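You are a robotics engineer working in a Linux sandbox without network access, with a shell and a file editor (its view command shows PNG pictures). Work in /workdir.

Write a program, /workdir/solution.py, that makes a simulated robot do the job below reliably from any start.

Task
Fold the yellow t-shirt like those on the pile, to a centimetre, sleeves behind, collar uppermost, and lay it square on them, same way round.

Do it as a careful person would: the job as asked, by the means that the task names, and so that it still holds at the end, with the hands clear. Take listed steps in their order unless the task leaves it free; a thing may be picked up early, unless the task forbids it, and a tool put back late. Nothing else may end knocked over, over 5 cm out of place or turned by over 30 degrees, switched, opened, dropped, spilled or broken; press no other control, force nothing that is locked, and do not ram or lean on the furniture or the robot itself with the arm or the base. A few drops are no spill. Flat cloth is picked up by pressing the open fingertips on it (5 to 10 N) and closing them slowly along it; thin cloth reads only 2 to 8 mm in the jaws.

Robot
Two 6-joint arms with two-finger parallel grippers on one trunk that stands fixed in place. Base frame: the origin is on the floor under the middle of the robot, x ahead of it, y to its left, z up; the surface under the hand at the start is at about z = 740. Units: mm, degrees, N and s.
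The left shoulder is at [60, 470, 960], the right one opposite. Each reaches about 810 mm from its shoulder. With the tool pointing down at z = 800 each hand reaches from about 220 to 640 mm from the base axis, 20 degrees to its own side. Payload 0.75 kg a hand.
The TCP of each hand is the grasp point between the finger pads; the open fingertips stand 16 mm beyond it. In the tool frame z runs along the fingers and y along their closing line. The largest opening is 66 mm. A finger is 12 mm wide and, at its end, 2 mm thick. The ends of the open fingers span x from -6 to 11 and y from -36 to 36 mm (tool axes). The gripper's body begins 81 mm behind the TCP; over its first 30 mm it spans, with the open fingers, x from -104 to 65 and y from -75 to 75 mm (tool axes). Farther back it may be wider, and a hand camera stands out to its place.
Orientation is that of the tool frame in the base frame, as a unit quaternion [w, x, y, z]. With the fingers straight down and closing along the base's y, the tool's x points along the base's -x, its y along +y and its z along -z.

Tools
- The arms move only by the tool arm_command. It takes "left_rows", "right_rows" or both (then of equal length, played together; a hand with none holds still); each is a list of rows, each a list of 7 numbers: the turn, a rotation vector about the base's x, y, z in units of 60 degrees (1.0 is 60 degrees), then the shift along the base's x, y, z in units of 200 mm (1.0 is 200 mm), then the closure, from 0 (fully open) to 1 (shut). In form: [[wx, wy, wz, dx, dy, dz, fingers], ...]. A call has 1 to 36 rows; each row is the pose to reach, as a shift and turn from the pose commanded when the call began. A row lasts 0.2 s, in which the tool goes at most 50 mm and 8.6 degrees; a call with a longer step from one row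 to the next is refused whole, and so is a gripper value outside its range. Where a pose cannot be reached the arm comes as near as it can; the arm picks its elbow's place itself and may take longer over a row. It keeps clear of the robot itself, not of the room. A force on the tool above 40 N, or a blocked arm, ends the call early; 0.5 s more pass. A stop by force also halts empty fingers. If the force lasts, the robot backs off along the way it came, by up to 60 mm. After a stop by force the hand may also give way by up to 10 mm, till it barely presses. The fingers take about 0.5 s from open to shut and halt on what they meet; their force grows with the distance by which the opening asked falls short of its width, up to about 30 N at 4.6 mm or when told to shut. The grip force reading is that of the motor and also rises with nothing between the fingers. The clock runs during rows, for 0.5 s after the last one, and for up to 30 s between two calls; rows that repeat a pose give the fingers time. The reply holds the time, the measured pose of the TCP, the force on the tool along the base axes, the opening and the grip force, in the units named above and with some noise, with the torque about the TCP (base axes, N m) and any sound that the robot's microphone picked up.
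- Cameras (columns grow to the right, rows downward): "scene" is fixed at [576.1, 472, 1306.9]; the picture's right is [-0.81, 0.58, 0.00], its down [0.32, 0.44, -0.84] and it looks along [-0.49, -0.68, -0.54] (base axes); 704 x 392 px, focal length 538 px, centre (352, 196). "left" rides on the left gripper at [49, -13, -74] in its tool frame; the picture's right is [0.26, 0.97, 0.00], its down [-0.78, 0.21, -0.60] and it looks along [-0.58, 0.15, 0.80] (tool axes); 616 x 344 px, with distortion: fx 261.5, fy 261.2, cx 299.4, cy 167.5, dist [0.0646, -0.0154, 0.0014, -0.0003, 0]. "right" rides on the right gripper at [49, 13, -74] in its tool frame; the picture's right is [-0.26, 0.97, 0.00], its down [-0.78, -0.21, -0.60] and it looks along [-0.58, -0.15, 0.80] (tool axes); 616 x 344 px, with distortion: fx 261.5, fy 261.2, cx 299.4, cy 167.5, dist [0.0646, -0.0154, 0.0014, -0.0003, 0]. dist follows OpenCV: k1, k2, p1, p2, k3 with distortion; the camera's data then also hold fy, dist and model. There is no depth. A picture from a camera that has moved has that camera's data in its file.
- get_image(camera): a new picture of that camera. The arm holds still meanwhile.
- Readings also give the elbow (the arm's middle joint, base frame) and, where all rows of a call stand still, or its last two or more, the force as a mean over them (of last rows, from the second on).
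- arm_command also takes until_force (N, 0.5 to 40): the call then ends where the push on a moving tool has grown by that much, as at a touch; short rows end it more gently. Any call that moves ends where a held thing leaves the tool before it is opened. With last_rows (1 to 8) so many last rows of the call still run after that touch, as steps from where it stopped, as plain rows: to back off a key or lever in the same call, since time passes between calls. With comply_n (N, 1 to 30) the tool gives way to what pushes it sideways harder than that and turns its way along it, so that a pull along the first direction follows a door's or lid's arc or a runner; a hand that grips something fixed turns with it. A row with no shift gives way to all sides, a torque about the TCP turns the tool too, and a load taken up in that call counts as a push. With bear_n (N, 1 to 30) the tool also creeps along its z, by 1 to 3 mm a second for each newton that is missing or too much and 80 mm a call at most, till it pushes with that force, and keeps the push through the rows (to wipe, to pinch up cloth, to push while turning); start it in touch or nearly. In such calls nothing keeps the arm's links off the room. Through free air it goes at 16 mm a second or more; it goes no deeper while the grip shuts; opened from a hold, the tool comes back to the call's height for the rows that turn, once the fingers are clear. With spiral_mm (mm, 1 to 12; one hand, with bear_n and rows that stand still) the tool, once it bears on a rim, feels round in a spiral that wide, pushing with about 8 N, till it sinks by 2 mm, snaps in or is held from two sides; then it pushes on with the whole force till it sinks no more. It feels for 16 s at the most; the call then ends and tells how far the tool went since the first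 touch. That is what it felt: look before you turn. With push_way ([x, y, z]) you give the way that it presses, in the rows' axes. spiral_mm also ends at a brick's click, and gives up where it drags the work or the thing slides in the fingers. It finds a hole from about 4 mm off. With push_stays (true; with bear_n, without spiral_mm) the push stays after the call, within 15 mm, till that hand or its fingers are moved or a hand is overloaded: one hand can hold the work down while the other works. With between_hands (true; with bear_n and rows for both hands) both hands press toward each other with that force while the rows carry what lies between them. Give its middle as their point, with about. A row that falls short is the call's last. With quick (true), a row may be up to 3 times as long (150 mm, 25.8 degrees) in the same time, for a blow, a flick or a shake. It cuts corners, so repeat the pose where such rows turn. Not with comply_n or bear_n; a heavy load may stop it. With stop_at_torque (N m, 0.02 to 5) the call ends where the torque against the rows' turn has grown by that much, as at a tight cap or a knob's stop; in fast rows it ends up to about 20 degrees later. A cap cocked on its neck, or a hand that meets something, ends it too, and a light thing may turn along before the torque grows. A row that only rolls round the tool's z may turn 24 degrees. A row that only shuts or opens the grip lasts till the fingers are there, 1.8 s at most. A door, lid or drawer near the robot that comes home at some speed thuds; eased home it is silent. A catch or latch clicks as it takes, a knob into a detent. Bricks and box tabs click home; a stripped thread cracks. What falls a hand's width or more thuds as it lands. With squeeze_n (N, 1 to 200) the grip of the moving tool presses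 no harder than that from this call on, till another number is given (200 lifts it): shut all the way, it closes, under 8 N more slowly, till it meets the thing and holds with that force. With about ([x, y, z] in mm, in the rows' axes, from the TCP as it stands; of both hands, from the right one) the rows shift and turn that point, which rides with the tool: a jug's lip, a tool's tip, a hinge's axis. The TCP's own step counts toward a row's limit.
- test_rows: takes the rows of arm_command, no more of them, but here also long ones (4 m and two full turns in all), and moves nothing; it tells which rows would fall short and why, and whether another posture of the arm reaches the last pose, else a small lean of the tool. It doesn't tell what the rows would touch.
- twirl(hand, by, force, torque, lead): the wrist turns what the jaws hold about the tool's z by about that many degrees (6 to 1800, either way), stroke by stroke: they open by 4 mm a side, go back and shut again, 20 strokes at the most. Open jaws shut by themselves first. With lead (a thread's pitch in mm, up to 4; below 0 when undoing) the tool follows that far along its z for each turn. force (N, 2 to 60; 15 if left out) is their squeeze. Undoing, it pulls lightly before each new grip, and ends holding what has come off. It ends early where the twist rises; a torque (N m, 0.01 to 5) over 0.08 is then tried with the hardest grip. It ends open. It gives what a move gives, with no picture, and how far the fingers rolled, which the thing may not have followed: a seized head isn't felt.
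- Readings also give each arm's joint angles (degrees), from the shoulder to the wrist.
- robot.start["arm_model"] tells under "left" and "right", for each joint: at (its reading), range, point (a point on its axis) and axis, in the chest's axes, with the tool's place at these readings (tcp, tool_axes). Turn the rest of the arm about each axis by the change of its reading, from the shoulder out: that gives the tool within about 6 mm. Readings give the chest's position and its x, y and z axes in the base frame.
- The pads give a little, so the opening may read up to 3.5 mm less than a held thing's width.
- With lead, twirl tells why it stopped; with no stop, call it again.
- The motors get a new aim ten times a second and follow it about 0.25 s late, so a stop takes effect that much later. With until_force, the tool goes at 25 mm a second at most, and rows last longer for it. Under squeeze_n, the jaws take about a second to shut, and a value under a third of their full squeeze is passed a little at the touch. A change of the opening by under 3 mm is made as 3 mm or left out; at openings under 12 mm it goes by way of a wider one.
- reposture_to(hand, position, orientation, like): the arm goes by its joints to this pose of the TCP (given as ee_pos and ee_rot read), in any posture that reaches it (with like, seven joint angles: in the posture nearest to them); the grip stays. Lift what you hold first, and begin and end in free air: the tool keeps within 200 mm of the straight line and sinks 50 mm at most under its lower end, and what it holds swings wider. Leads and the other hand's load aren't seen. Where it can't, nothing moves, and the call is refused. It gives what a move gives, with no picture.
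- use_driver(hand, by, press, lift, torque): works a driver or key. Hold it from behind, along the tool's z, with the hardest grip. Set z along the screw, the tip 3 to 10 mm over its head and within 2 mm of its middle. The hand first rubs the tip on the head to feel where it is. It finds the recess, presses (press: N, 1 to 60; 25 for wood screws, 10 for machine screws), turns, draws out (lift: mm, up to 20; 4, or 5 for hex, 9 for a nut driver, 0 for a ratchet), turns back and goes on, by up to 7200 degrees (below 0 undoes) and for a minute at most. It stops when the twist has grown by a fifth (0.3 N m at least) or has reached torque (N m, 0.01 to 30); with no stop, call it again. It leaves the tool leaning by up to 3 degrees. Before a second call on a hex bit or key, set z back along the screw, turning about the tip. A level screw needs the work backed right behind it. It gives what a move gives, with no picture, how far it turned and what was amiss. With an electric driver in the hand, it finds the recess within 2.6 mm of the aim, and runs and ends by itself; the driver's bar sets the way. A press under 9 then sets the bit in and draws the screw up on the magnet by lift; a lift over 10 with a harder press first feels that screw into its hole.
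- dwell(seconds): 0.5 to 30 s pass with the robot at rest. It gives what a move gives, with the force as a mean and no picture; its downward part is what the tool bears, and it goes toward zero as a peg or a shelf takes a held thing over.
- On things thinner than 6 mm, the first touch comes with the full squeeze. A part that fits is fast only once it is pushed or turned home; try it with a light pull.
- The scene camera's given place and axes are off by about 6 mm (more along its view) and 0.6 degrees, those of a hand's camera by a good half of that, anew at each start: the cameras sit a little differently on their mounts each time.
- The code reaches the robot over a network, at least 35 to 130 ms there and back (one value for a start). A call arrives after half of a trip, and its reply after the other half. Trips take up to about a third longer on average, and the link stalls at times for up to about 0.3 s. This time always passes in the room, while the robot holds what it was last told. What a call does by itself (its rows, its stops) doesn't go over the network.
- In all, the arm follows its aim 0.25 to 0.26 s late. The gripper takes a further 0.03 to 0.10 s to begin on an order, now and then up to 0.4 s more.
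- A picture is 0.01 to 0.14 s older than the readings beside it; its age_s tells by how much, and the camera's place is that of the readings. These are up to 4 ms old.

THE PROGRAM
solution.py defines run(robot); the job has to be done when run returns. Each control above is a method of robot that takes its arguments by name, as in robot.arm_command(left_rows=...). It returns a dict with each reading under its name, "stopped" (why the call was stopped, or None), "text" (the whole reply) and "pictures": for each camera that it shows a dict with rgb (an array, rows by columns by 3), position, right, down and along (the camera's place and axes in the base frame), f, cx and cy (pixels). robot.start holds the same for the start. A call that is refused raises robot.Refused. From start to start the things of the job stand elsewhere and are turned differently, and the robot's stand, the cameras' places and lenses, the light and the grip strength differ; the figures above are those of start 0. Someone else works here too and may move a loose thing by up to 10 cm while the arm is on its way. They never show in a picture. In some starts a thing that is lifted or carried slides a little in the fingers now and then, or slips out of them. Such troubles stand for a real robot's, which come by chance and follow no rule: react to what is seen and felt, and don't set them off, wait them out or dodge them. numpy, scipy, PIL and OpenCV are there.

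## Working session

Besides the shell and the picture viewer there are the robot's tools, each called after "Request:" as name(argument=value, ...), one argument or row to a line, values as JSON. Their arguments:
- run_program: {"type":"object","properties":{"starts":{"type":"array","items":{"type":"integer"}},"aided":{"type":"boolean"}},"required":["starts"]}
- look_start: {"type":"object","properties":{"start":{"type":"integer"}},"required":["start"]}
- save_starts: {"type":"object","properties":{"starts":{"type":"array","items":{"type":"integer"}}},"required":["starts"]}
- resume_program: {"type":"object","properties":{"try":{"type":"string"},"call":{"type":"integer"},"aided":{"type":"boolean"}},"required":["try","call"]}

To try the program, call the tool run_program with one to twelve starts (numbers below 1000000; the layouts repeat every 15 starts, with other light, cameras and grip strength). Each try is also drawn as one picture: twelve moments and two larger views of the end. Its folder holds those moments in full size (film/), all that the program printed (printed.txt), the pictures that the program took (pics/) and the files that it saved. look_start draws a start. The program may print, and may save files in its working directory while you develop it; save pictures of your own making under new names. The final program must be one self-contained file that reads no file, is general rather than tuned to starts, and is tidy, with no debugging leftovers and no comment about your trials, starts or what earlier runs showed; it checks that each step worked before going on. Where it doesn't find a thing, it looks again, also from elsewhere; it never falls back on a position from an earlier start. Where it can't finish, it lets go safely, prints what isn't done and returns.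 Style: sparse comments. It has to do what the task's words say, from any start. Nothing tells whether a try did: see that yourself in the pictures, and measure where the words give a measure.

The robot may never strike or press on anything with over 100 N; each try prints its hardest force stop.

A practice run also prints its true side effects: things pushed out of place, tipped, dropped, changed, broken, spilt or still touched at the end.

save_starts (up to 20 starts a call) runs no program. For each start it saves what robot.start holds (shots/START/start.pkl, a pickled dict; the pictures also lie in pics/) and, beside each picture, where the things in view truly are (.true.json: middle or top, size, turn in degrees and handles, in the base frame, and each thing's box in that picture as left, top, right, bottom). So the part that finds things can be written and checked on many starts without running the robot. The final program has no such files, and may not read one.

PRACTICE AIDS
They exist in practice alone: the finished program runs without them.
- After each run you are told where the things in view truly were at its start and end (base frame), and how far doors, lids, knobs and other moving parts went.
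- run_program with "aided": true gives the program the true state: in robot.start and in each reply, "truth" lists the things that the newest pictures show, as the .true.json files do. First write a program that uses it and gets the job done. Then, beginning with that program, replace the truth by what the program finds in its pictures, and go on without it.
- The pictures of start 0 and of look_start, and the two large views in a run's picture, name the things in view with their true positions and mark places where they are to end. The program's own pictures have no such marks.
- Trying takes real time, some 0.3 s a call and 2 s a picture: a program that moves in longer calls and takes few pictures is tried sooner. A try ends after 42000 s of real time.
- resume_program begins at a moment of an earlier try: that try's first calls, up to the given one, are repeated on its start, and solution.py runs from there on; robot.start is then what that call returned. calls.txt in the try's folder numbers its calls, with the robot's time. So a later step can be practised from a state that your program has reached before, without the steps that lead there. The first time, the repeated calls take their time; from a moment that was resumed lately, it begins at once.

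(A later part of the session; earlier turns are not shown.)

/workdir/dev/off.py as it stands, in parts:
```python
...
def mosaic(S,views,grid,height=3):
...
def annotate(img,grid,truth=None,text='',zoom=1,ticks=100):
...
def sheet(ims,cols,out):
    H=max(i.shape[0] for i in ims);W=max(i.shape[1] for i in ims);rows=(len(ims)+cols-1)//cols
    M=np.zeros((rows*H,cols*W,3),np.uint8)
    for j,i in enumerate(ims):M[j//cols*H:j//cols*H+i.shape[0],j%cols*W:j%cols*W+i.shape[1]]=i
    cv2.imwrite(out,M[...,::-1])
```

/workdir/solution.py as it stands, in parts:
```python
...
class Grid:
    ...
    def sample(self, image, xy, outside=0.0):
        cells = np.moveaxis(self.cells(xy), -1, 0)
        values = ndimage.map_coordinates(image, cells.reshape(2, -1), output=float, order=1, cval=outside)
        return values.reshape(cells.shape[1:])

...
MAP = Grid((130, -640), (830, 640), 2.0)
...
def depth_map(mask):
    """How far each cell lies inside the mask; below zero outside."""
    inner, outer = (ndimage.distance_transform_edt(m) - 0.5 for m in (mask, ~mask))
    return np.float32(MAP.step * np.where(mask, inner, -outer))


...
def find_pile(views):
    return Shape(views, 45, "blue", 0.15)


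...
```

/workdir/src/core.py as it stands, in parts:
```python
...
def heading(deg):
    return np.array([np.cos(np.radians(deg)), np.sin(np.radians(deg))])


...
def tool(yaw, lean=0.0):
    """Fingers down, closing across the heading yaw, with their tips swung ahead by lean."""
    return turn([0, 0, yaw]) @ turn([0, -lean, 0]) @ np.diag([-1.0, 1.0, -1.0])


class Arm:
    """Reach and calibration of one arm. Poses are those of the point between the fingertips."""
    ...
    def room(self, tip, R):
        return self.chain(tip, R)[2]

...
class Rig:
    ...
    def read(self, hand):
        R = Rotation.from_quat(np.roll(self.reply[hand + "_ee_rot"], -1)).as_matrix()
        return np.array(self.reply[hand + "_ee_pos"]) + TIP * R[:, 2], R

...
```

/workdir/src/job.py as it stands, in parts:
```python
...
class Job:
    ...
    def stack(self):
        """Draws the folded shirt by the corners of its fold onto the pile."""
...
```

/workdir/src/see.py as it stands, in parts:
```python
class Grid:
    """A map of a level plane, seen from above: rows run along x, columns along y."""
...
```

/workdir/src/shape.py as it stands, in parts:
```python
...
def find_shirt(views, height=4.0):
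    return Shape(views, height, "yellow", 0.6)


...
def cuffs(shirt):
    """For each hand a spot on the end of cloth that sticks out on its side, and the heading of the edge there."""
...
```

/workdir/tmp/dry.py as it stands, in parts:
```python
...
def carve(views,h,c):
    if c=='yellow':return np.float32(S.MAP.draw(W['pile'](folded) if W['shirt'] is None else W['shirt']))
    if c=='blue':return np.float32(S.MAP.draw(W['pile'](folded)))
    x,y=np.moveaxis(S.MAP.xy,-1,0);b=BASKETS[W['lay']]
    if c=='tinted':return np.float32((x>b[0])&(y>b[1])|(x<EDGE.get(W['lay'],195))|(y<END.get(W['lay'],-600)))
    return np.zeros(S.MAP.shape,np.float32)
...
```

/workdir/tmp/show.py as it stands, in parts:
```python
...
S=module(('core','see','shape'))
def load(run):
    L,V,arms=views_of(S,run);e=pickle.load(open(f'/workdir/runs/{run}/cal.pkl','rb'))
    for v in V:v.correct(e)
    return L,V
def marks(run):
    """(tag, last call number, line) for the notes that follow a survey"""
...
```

View /workdir/runs/019_start88/film.png

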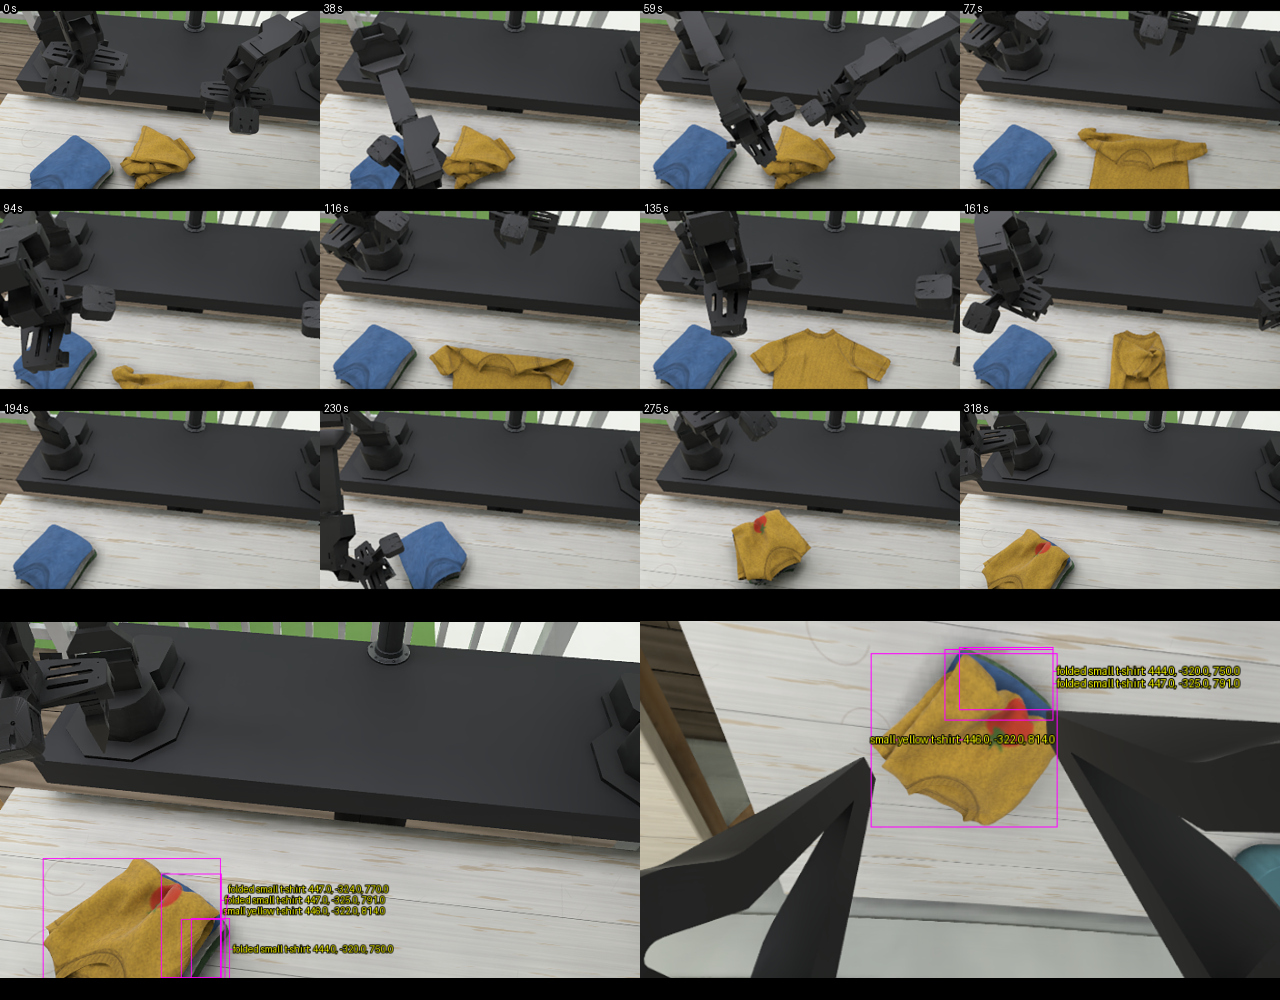

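```bash
cd /workdir; grep -H "^place" runs/019_*/notes.txt | sed 's/runs.019_start//;s/.notes.txt:place//' | tr '\n' ';'; cat dev/off.py; cat > tmp/cf.py <<'EOF'
import sys;sys.path.insert(0,'/workdir/tmp')
from show import *
ims=[]
for run in sys.argv[1:]:
    L,V=load(run);n=[m for m in marks(run) if m[0]=='cuffs'][0][1]
    W=[v for v in V if n-3<=v.n<=n and v.camera!='scene'];sh=S.find_shirt(W,10)
    g=S.Grid(sh.middle-150,sh.middle+150,0.8)
    im,px=annotate(mosaic(S,W,g,10),g,None,run[9:])
    for p in sh.rim:cv2.circle(im,px(p),0,(0,0,255))
    for h,c in S.cuffs(sh).items():
        spot,a=c[:2];gap=c[2] if len(c)>2 else 42
        cv2.line(im,px(spot-gap/2*S.heading(a)),px(spot+gap/2*S.heading(a)),(255,0,0),2)
    ims.append(im)
sheet(ims,4,'/workdir/tmp/a.png')
EOF
python tmp/cf.py 019_start75 019_start76 019_start77 019_start78 019_start82 019_start84 019_start88 019_start99
```

```text
75 0;76 0;77 0;78 0;79 0;81 0;82 -60;84 0;85 0;87 0;88 -10;99 0;# offline helpers
import sys,pickle,types,time,os
import numpy as np
def module(parts=('core','see')):
    m=types.ModuleType('S');src=''.join(open(f'/workdir/src/{p}.py').read() for p in parts)
    exec(compile(src,'S','exec'),m.__dict__);return m
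def views_of(S,run):
    L=pickle.load(open(f'/workdir/runs/{run}/log.pkl','rb'));V=[]
    arms={h:S.Arm(h,L[0]) for h in S.HANDS}
    for n,d in enumerate(L):
        if 'left_ee_pos' in d:last=d
        for k,p in d['pictures'].items():
            if p['rgb'].ndim<3:p=dict(p,rgb=cv2.imdecode(p['rgb'],1))
            if k=='scene':v=S.View(k,p)
            else:
                R=S.Rotation.from_quat(np.roll(last[k+'_ee_rot'],-1)).as_matrix()
                v=S.View(k,p,arms[k],(np.array(last[k+'_ee_pos'])+16*R[:,2],R))
            v.n=n;v.truth=d.get('truth');v.last=last;V.append(v)
    return L,V,arms
def shirt(truth):
    for t in truth or []:
        if 'yellow' in t['name']:return t
import cv2
def mosaic(S,views,grid,height=3):
    P=grid.points(height);acc=0;W=0
    for v in views:
        rgb=v.rgb.astype(np.float32);b=cv2.GaussianBlur(rgb,(0,0),1)
        ref=np.percentile(b.mean(-1),85)
        dark=(b.max(-1)<0.5*ref)&(b.max(-1)-b.min(-1)<0.12*ref)
        ok=cv2.erode(np.float32(~dark),np.ones((7,7)),borderValue=0)
        ok=cv2.GaussianBlur(ok,(0,0),2)*ok
        d=np.linalg.norm(P-v.eye,axis=-1)
        w=v.warp(ok,P)*v.steepness(P)**8*(v.focal[0]/d)**4
        acc=acc+v.warp(rgb*190/ref,P)*w[...,None];W=W+w
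    return np.clip(acc/(W[...,None]+1e-12),0,255).astype(np.uint8)
def annotate(img,grid,truth=None,text='',zoom=1,ticks=100):
    im=cv2.resize(np.ascontiguousarray(img[::-1,::-1]),None,fx=zoom,fy=zoom,interpolation=cv2.INTER_CUBIC)
    px=lambda p:tuple(int(round(a)) for a in ((np.array(grid.shape)-0.5-grid.cells(p[:2]))*zoom)[::-1])
    for x in range(-1000,1000,ticks):
        cv2.putText(im,str(x),(0,px([x,0])[1]+4),0,0.33,(255,255,255));cv2.putText(im,str(x),(px([0,x])[0]-10,im.shape[0]-3),0,0.33,(255,255,255))
        for y in range(-1000,1000,ticks):cv2.drawMarker(im,px([x,y]),(0,0,0),cv2.MARKER_CROSS,5)
    t=shirt(truth)
    if t and 'own_corners' in t:
        for p in t['own_corners']:cv2.circle(im,px(p),3,(255,0,0),1)
        if 'neck' in t:cv2.circle(im,px(t['neck']),3,(0,0,255),1)
    cv2.putText(im,text,(30,14),0,0.5,(255,0,0))
    return im,px
def sheet(ims,cols,out):
    H=max(i.shape[0] for i in ims);W=max(i.shape[1] for i in ims);rows=(len(ims)+cols-1)//cols
    M=np.zeros((rows*H,cols*W,3),np.uint8)
    for j,i in enumerate(ims):M[j//cols*H:j//cols*H+i.shape[0],j%cols*W:j%cols*W+i.shape[1]]=i
    cv2.imwrite(out,M[...,::-1])Traceback (most recent call last):
  File "/workdir/tmp/cf.py", line 5, in <module>
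    L,V=load(run);n=[m for m in marks(run) if m[0]=='cuffs'][0][1]
                    ~~~~~~~~~~~~~~~~~~~~~~~~~~~~~~~~~~~~~~~~^^^
IndexError: list index out of range
```

View /workdir/tmp/a.png

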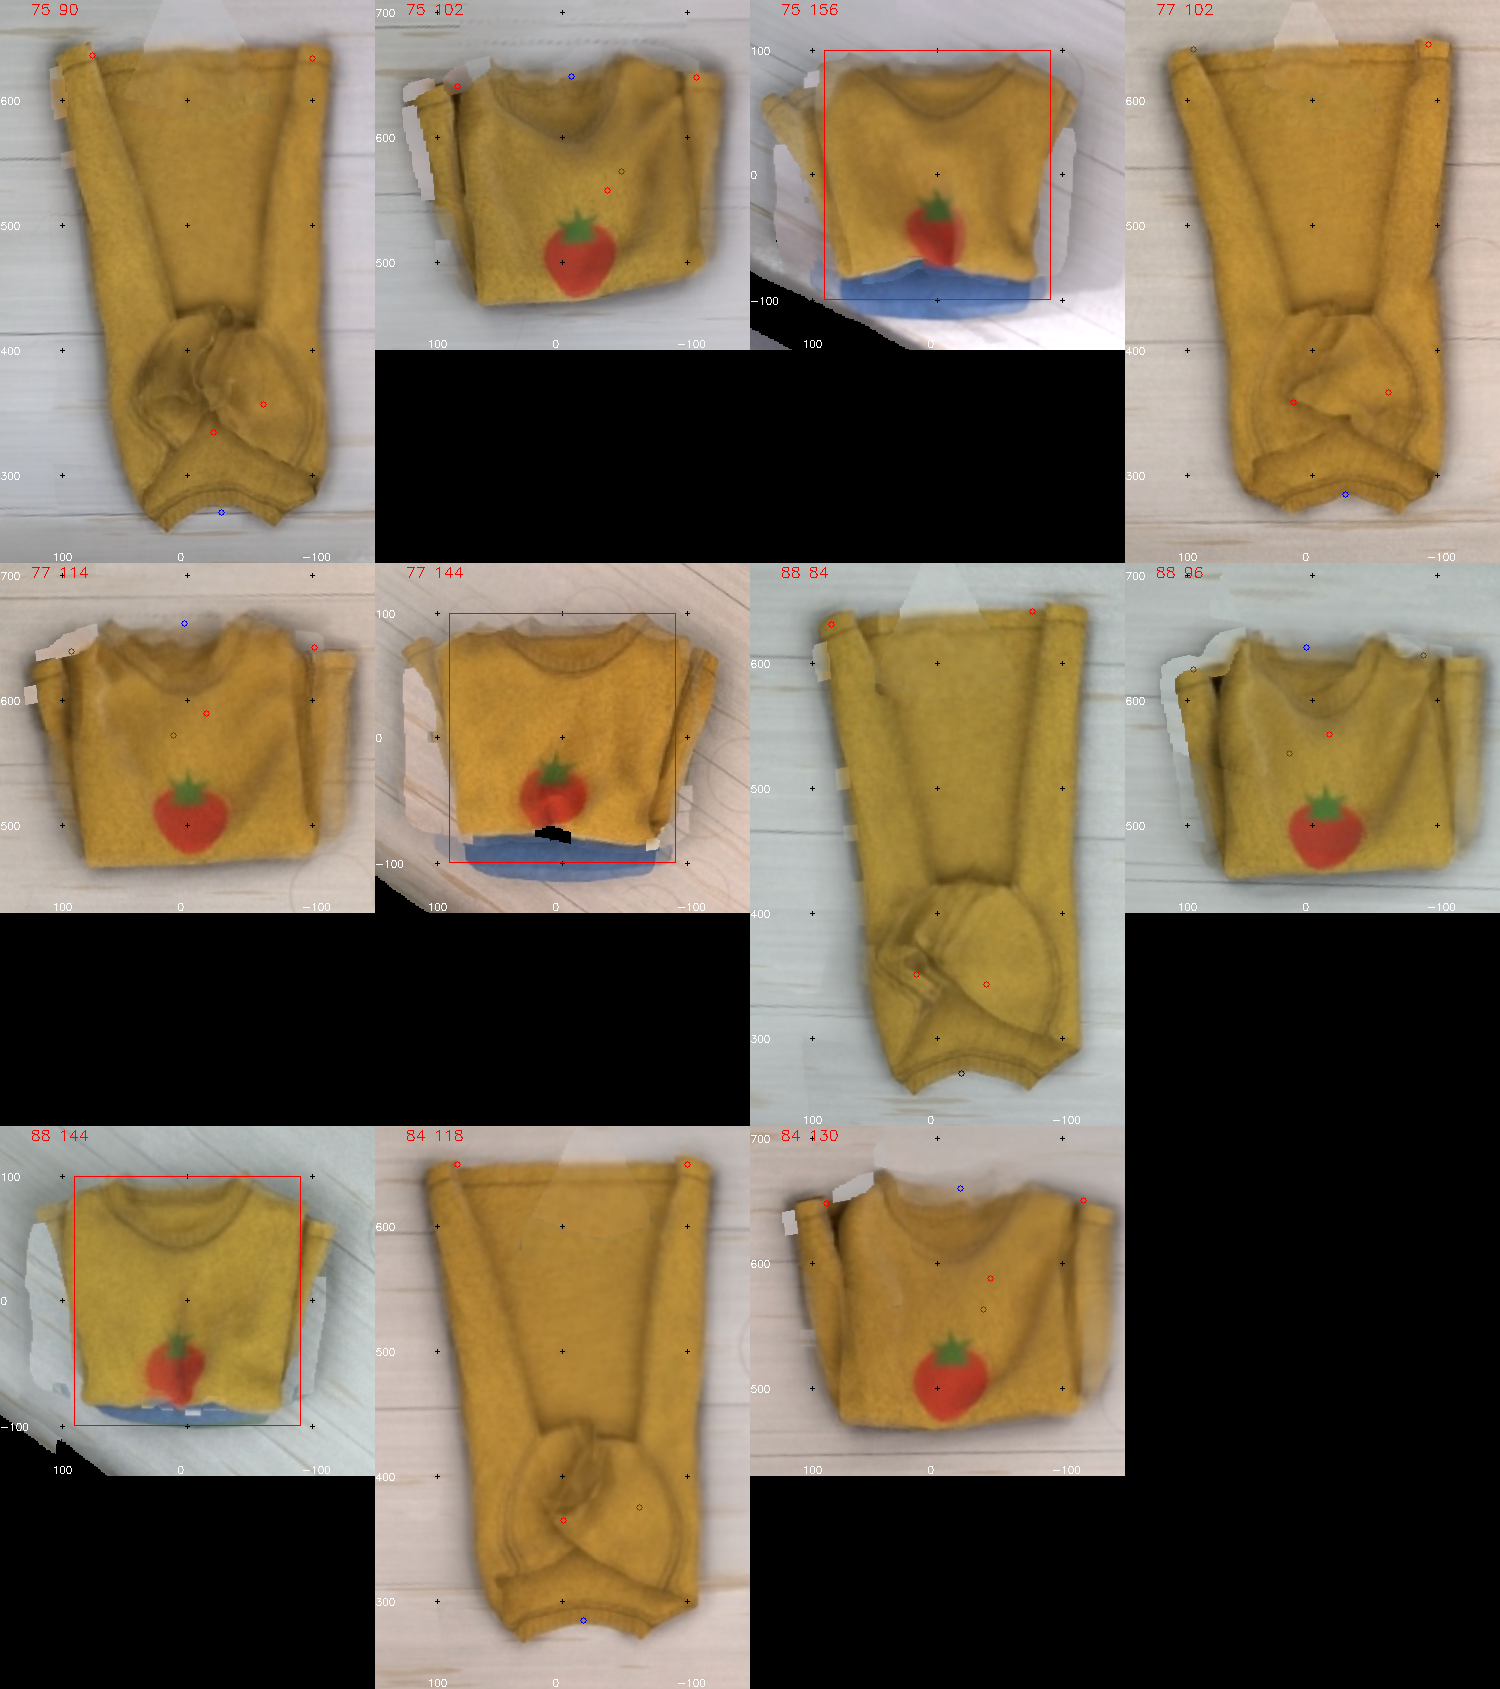

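```bash
cd /workdir; grep -L "^cuffs" runs/019_*/notes.txt; python tmp/cf.py 019_start75 019_start76 019_start77 019_start79 019_start82 019_start84 019_start88 019_start99 && echo ok
```

```text
runs/019_start99/notes.txtTraceback (most recent call last):
  File "/workdir/tmp/cf.py", line 5, in <module>
    L,V=load(run);n=[m for m in marks(run) if m[0]=='cuffs'][0][1]
                    ~~~~~~~~~~~~~~~~~~~~~~~~~~~~~~~~~~~~~~~~^^^
IndexError: list index out of range
```

```bash
cd /workdir; cat runs/019_start99/printed.txt | tail -5; python tmp/cf.py 019_start75 019_start76 019_start77 019_start79 019_start82 019_start84 019_start88 019_start87 && echo ok
```

```text
Not done: the pile can't be made out
ok
```

View /workdir/tmp/a.png

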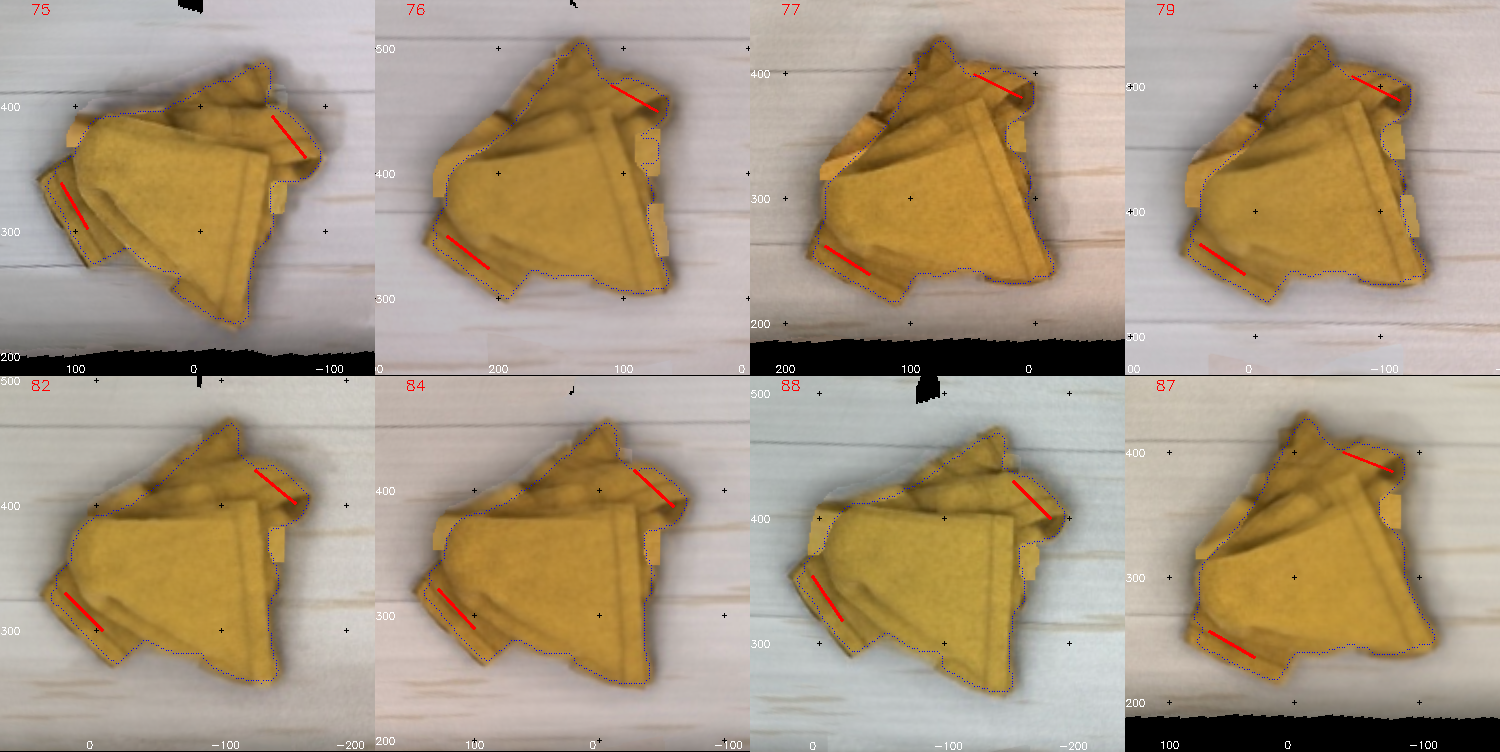

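```bash
cd /workdir; cat > tmp/ov.py <<'EOF'
import sys;sys.path.insert(0,'/workdir/tmp')
from show import *
ims=[]
for run in sys.argv[1:]:
    L,V=load(run);W=[v for v in V if v.n<=14]
    g=S.Grid((150,-600),(830,600),2.0)
    im,px=annotate(mosaic(S,W,g,0),g,None,run[9:]);ims.append(im)
sheet(ims,2,'/workdir/tmp/a.png')
arms={h:S.Arm(h,L[0]) for h in S.HANDS};a=arms['left'];print(a.upper,a.fore,a.length)
for d in (650,700,720,740,760,780,800):
    print(d,[next((k for k in range(0,80,2) if a.room(np.array([60+d*.7,470-d*.714,740+z]),S.tool(-45.6,k))>=8),None) for z in (0,25,80,150,230)])
EOF
python tmp/ov.py 019_start82 019_start88
```

```text
305.8443231449621 300.03749765654294 215.72668825172062
650 [18, 16, 18, 20, 26]
700 [36, 32, 32, 34, 40]
720 [46, 40, 38, 40, 46]
740 [None, None, 44, 46, 52]
760 [None, None, 54, 54, 58]
780 [None, None, None, 62, 66]
800 [None, None, None, None, None]
```

View /workdir/tmp/a.png

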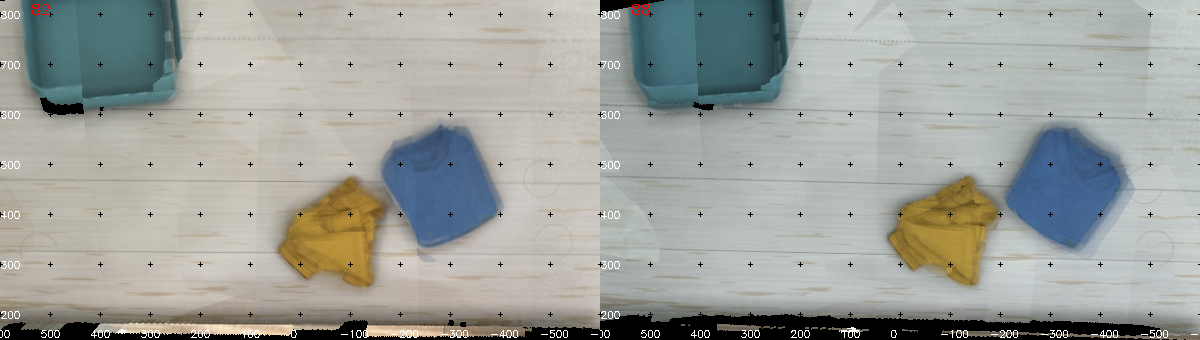

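```bash
cd /workdir; cat > tmp/fr.py <<'EOF'
import sys;sys.path.insert(0,'/workdir/tmp')
from show import *
from scipy import ndimage
ims=[]
for run in sys.argv[1:]:
    L,V=load(run);n=min(int(re.match(r'\[(\d+)',l).group(1)) for l in re.split(r'\ncal \d+',open(f'/workdir/runs/{run}/notes.txt').read())[1].split('\n') if re.match(r'\[\d+\] t',l))
    W=[v for v in V if v.n<n];c=S.carve(W,0,'tinted')
    im=np.dstack([np.clip(np.nan_to_num(c,nan=0)*500,0,255),(c>0.3)*128,np.isnan(c)*255]).astype(np.uint8)
    ims.append(annotate(im,S.MAP,None,run[9:])[0])
sheet(ims,2,'/workdir/tmp/a.png')
print([ (t['name'],t['centre'],t.get('size')) for d in L[:14] for t in d.get('truth') or [] if 'shirt' not in t['name']][:1])
EOF
python tmp/fr.py 019_start82 019_start88
```

```text
[('shallow washing basket', [720.0, 395.0, 767.0], [270.0, 240.0, 55.0])]
```

View /workdir/tmp/a.png

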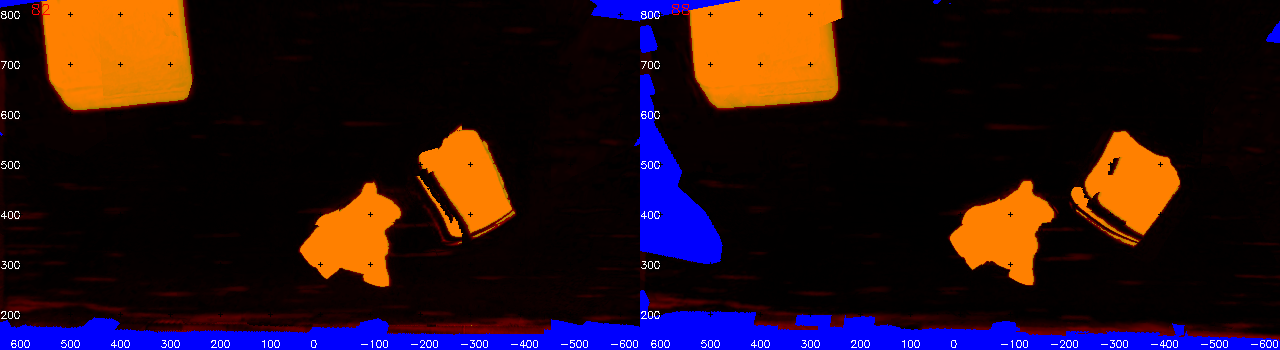

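```bash
cd /workdir; cat >> tmp/fr.py <<'EOF'
for run in sys.argv[1:]:
    L,V=load(run);n=min(int(re.match(r'\[(\d+)',l).group(1)) for l in re.split(r'\ncal \d+',open(f'/workdir/runs/{run}/notes.txt').read())[1].split('\n') if re.match(r'\[\d+\] t',l))
    views=[v for v in V if v.n<n];sh,top=S.find_shirt(views[-4:],10),S.find_pile(views)
    blocked = ~(S.carve(views, 0, "tinted") < 0.3) & (sh.field < -30) & (top.field < -36)
    b=ndimage.binary_opening(blocked, iterations=7);free=-S.depth_map(b)
    lab,k=ndimage.label(b);print([(S.MAP.xy[lab==i].mean(0).round(),(lab==i).sum()) for i in range(1,k+1)])
    lane = np.stack(np.meshgrid(np.arange(380, 680, 20), np.arange(-170, 171, 20)), -1)
    print(n,[(y,round(S.MAP.sample(free, lane + [0, y]).min())) for y in range(-60,61,20)])
EOF
python tmp/fr.py 019_start82 019_start88; diff <(sed -n '/def get_bearings/,/def look_at_shirt/p' runs/019_start82/solution.py) <(sed -n '/def get_bearings/,/def look_at_shirt/p' src/job.py) && echo same
```

```text
[('shallow washing basket', [720.0, 395.0, 767.0], [270.0, 240.0, 55.0])]
[(array([151.,   7.]), np.int64(13453)), (array([725., 405.]), np.int64(14651)), (array([ 810., -598.]), np.int64(731))]
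14 [(-60, 145), (-40, 125), (-20, 105), (0, 85), (20, 65), (40, 45), (60, 25)]
[(array([156., 177.]), np.int64(13236)), (array([420., 578.]), np.int64(7026)), (array([727., 390.]), np.int64(14720)), (array([649., 624.]), np.int64(128)), (array([746., 623.]), np.int64(239)), (array([812., 605.]), np.int64(494))]
14 [(-60, 133), (-40, 113), (-20, 93), (0, 73), (20, 53), (40, 33), (60, 13)]
same
```

```bash
cd /workdir; sed -i 's/if v.n<n\]/if 0<v.n<n]/' tmp/fr.py; python tmp/fr.py 019_start82 019_start88
```

```text
[('shallow washing basket', [720.0, 395.0, 767.0], [270.0, 240.0, 55.0])]
[(array([152.,   9.]), np.int64(13644)), (array([474., 616.]), np.int64(923)), (array([726., 398.]), np.int64(15390)), (array([745., 112.]), np.int64(2317)), (array([ 811., -584.]), np.int64(982))]
14 [(-60, 21), (-40, 15), (-20, 15), (0, 15), (20, 15), (40, 15), (60, 15)]
[(array([156., 179.]), np.int64(13421)), (array([421., 577.]), np.int64(7286)), (array([727., 384.]), np.int64(15359)), (array([649., 624.]), np.int64(128)), (array([750.,  33.]), np.int64(2131)), (array([746., 623.]), np.int64(239)), (array([ 787., -598.]), np.int64(1664)), (array([812., 605.]), np.int64(494))]
14 [(-60, 31), (-40, 31), (-20, 31), (0, 31), (20, 31), (40, 26), (60, 7)]
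```

View /workdir/tmp/a.png

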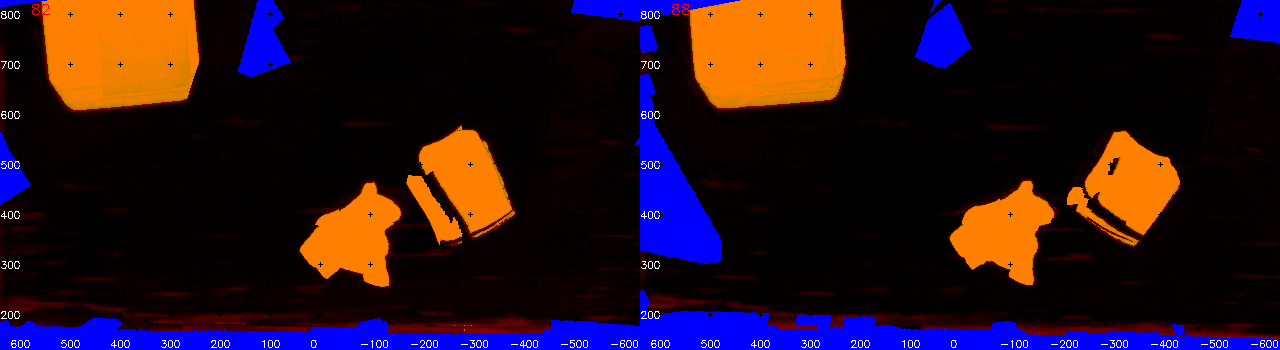

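```bash
cd /workdir; for f in runs/019_*/notes.txt; do echo -n "${f:14:2} "; grep -oE "'top_z': [0-9]+|^(flat|widths|packet|STACK)" $f | sed "s/'top_z': //" | tr '\n' ' ' | sed 's/.*flat//' ; echo; done; python - <<'EOF'
import json,glob
for k in range(15):
    S={}
    for f in glob.glob(f'/workdir/shots/{k}/pics/*.true.json'):
        for t in json.load(open(f))['things']:
            if 'shirt' not in t['name']:S[t['name']]=(t['centre'][:2],t.get('size'))
    print(k,S)
EOF
grep -h "^widths" runs/019_start{76,78,82,85}/notes.txt; cat tmp/dry.py
```

```text
75  788 widths 774 packet packet 774 packet packet STACK 844 
76  774 widths 773 widths 776 packet packet 776 packet 776 packet packet STACK 838 
77  772 widths 777 packet packet 777 packet packet STACK 839 
78  777 widths 777 widths 784 packet packet 784 packet 783 packet 783 packet packet STACK 839 
79  765 780 widths 776 packet packet 776 packet packet STACK 814 
81  777 widths 775 packet packet 775 packet packet STACK 829 
82  790 widths 785 
84  769 775 widths 779 packet packet 779 packet 832 packet 826 packet 
85  778 776 widths 776 widths 777 packet packet 777 packet packet STACK 833 
87 789 787 787 787 787 783 776 776 776 
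88  781 widths 781 packet packet 781 packet packet STACK 843 
99 
0 {}
1 {}
2 {'shallow washing basket': ([670.0, 545.0], [270.0, 240.0, 55.0])}
3 {}
4 {}
5 {}
6 {}
7 {}
8 {}
9 {}
10 {}
11 {}
12 {}
13 {}
14 {}
widths [86.  83.  79.5 84.5 84.5 87.5] [ 80.5  83.   80.   77.5 110.  120.5]
widths [86.  83.  81.5 84.5 86.5 89.5] [80.5 83.  80.5 77.5 72.5 70.5]
widths [82.5 88.5 84.  85.5 88.  91.5] [ 87.5  82.   80.   76.5 110.  116. ]
widths [82.5 88.5 84.  85.5 90.  93.5] [87.5 83.5 80.  76.  70.  62.5]
widths [71.  74.5 74.  77.  82.  85.5] [76.5 81.  79.  78.5 77.5 78. ]
widths [85.  84.  83.  87.5 87.5 90. ] [ 96.5  92.5  82.5  93.5 127.  132.5]
widths [85.  85.  83.5 89.5 91.5 95.5] [96.5 94.5 87.  87.5 81.  70.5]
import sys,os,pickle,inspect,numpy as np;sys.path[:0]=['/workdir','/workdir/dev']
P=pickle.load(open('/workdir/tmp/piles.pkl','rb'))
import solution as S
from mock import Mock
os.chdir('/workdir/tmp')
CENTRES={0:(336,7),1:(391,152),2:(317,79),3:(419,7),4:(433,-40),5:(381,-4),6:(433,173),7:(352,-69),8:(403,-7),9:(350,28),10:(425,-96),11:(390,34),12:(314,-13),13:(367,-86),14:(343,-44)}
BASKETS={0:(565,305),1:(625,430),2:(560,440),3:(550,290),4:(610,250),5:(555,320),6:(645,440),7:(570,270),8:(550,320),9:(575,385),10:(575,190),11:(610,250),12:(550,310),13:(585,270),14:(600,255)}
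EDGE={1:225,5:215,6:262,10:240};END={1:-510,2:-490,6:-520,9:-540}
S.calibrate=lambda v,e:(e,100)
sym=lambda h:np.vstack([np.array(h,float),np.array(h,float)[::-1]*[1,-1]])
heap=np.array([(8,112),(-68,80),(-62,55),(-125,-30),(-20,-100),(0,-118),(40,-98),(78,-80),(52,60)],float)
flat=sym([(12,0),(0,47),(40,115),(95,222),(165,187),(162,144),(385,144),(385,0)]);strip=sym([(12,0),(0,47),(25,88),(385,88),(385,0)])
flare=sym([(12,0),(0,47),(25,88),(220,90),(370,144),(385,0)]);flop=sym([(135,0),(130,210),(160,220),(200,144),(385,144),(385,0)]);unflop=sym([(95,0),(80,210),(165,187),(162,144),(385,144),(385,0)])
folded=sym([(90,0),(94,47),(79,73),(62,86),(-70,80),(-89,69),(-95,0)])
W={}
def carve(views,h,c):
    if c=='yellow':return np.float32(S.MAP.draw(W['pile'](folded) if W['shirt'] is None else W['shirt']))
    if c=='blue':return np.float32(S.MAP.draw(W['pile'](folded)))
    x,y=np.moveaxis(S.MAP.xy,-1,0);b=BASKETS[W['lay']]
    if c=='tinted':return np.float32((x>b[0])&(y>b[1])|(x<EDGE.get(W['lay'],195))|(y<END.get(W['lay'],-600)))
    return np.zeros(S.MAP.shape,np.float32)
S.carve=carve
pinch0,push0,travel0=S.pinch,S.push,S.travel
def pinch(rig,grips,*a):
    pinch0(rig,grips,*a);st=inspect.stack();names=[f.function for f in st];job=st[1].frame.f_locals['self'];F=job.place
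    if 'spread' in names:W['shirt']=F(flop-[80,0])
    elif 'draw_out' in names:W['shirt']=F(flop+[20,0])
    elif 'turn_sleeves' in names:W['shirt']=F(unflop)
    elif 'fold_sleeves' in names:W['shirt']=F(flare)
    elif 'fold_hem' in names:W['shirt']=F(np.vstack([strip[:5],flare[6:]]) if 'left' in grips else strip)
    elif 'fold_half' in names:W['shirt']=F(folded+[310,0])
    elif 'stack' in names:W['shirt']=None
def travel(rig,g):
    st=inspect.stack()
    if st[1].function=='comb':W['shirt']=st[1].frame.f_locals['self'].place(flat)
    travel0(rig,g)
def push(rig,h,a,b,f):
    push0(rig,h,a,b,f);p=complex(*W['pile'].origin);t=W['pile'].angle;r=(a-p)/S.spin(t)
    for _ in range(20):
        l=r*S.spin(t);w=(b-a)/20;tw=(l.conjugate()*w).imag/(80**2+abs(l)**2);p+=w-1j*tw*l;t+=np.degrees(tw)
    W['pile']=S.Frame((p.real,p.imag),t);print(' %s:%s(%d,%d,%d)'%(inspect.stack()[2].function[:5],h[0],p.real,p.imag,t),end='')
S.pinch,S.push,S.travel=pinch,push,travel
for k in map(int,sys.argv[1:]):
    print('==',k,P[k%15]);open('notes.txt','w');lay=W['lay']=k%15;S.which=lambda:k
    W['pile']=S.Frame(P[lay][:2],P[lay][2]);W['shirt']=S.Frame(CENTRES[lay],20)(heap+[15,0])
    m=Mock(lay,S);S.run(m);print(' t=%d'%m.st['t'])
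```

```bash
cd /workdir; grep -v '^\[' runs/019_start99/notes.txt | cut -c1-200 | grep -v "^ np"; grep '^\[' runs/019_start99/notes.txt | tail -8 | cut -c1-160; cat > tmp/pv.py <<'EOF'
import sys;sys.path.insert(0,'/workdir/tmp')
from show import *
L,V=load(sys.argv[1]);W=[v for v in V if int(sys.argv[2])<=v.n<=int(sys.argv[3])]
top=S.find_pile(W);ims=[cv2.resize(v.rgb,None,fx=.7,fy=.7) for v in W]
g=S.Grid(top.middle-150,top.middle+150,1.25);im,px=annotate(mosaic(S,W,g,45),g)
for p in top.rim:cv2.circle(im,px(p),0,(255,0,0))
sheet(ims+[im],4,'/workdir/tmp/a.png')
EOF
python tmp/pv.py 019_start99 19 99
```

```text
{'shake': 1, 'du': 6, 'brush': 0.2, 'hrise': 70}
cal 648
home [ 338.87927725 -169.47418184] -15.441241467244282
place 0
push ['right' np.complex128(452.3602262413235-132.3483927439735j)
pile seen [ 304. -172.] -6 1.5 1.0
   pile [(305, -171, -6), (306, -166, -6), (308, -171, -10)]
push ['right' np.complex128(405.10611335932185-161.12013201527262j)
pile seen [ 282. -169.] -3 11.2 0.6
   pile [(282, -167, -2), (284, -163, -1), (285, -167, -6)]
pile seen [ 283. -168.] -3 10.9 0.6
   pile [(282, -167, -2), (284, -163, -1), (285, -167, -6)]
pile seen [ 281. -168.] -2 9.9 0.64
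   pile [(282, -167, -2), (284, -163, -1)]
push None
[21] t=48.9 r=3 rows=3 | r [ 431 -165  782] F[1 0 2] o0.0
[22] t=50.9 r=9 rows=7 | r [ 388 -174  750] F[ 9  4 -2] o0.0
[23] t=52.4 r=5 rows=4 | r [ 414 -176  871] F[ 1  1 -4] o0.0
[24] t=55.8 r=8 rows=14 | l [ 333  372 1038] F[ 2 -1  0] o66.0 | r [ 245 -226 1116] F[6 6 4] o66.0
[26] t=58.6 r=6 rows=8 | l [ 333  372 1038] F[ 2 -1  0] o66.0 | r [ 321 -264 1167] F[-2 -2  0] o66.0
[28] t=62.8 r=9 rows=15 | l [ 333  372 1038] F[ 1 -1  0] o66.0 | r [ 142 -178 1183] F[-1 -4 -2] o66.0
[30] t=65.1 r=4 rows=4 | l [ 332  373 1038] F[ 0  1 -2] o33.0 | r [ 143 -176 1186] F[-2 -5 -6] o33.0
[31] t=67.8 r=6 rows=9 | l [ 332  373 1039] F[-3  1 -3] o33.0 | r [ 326 -372 1050] F[3 0 3] o33.0
```

View /workdir/tmp/a.png

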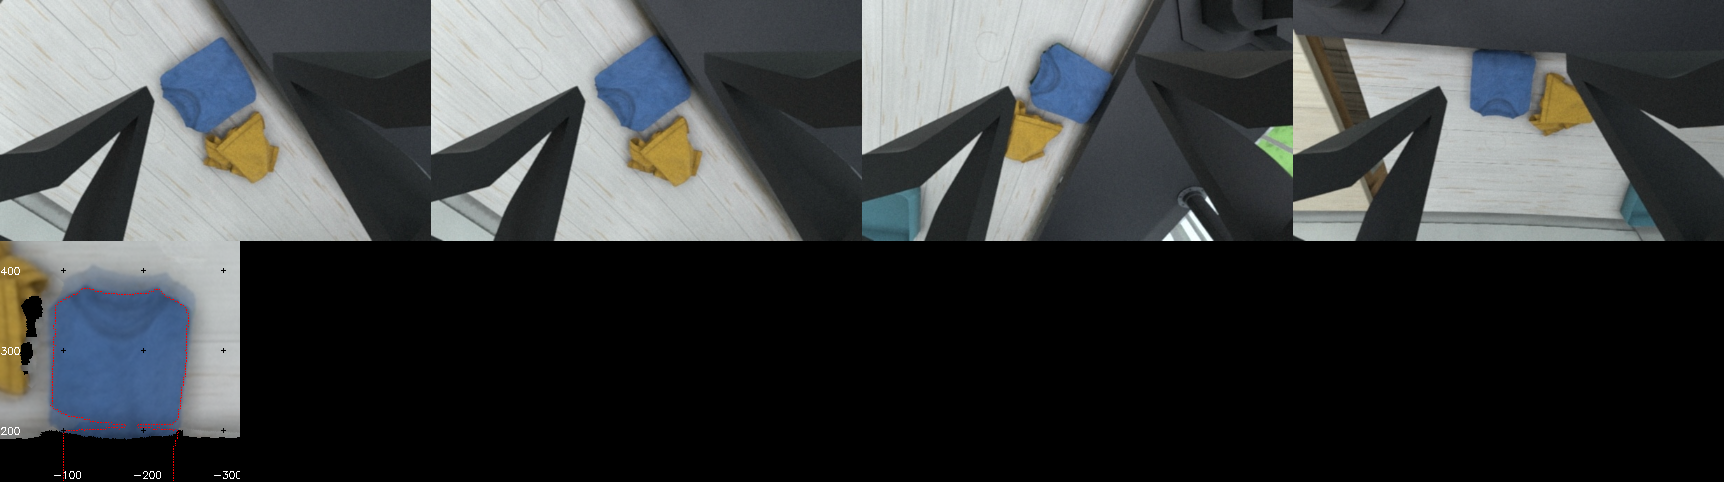

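```bash
cd /workdir; cat runs/019_start87/printed.txt | tail; python tmp/show.py 4 1.4 hem0,hem1,hem2,hem3 019_start87 019_start82
```

```text
turn_sleeves: the shirt doesn't lie where it should
turn_sleeves: the shirt doesn't lie where it should
turn_sleeves: the shirt doesn't lie where it should
lay_flat: turn_sleeves failed
turn_sleeves: the shirt doesn't lie where it should
turn_sleeves: the shirt doesn't lie where it should
turn_sleeves: the shirt doesn't lie where it should
lay_flat: turn_sleeves failed
Not done: lay_flat failed
```

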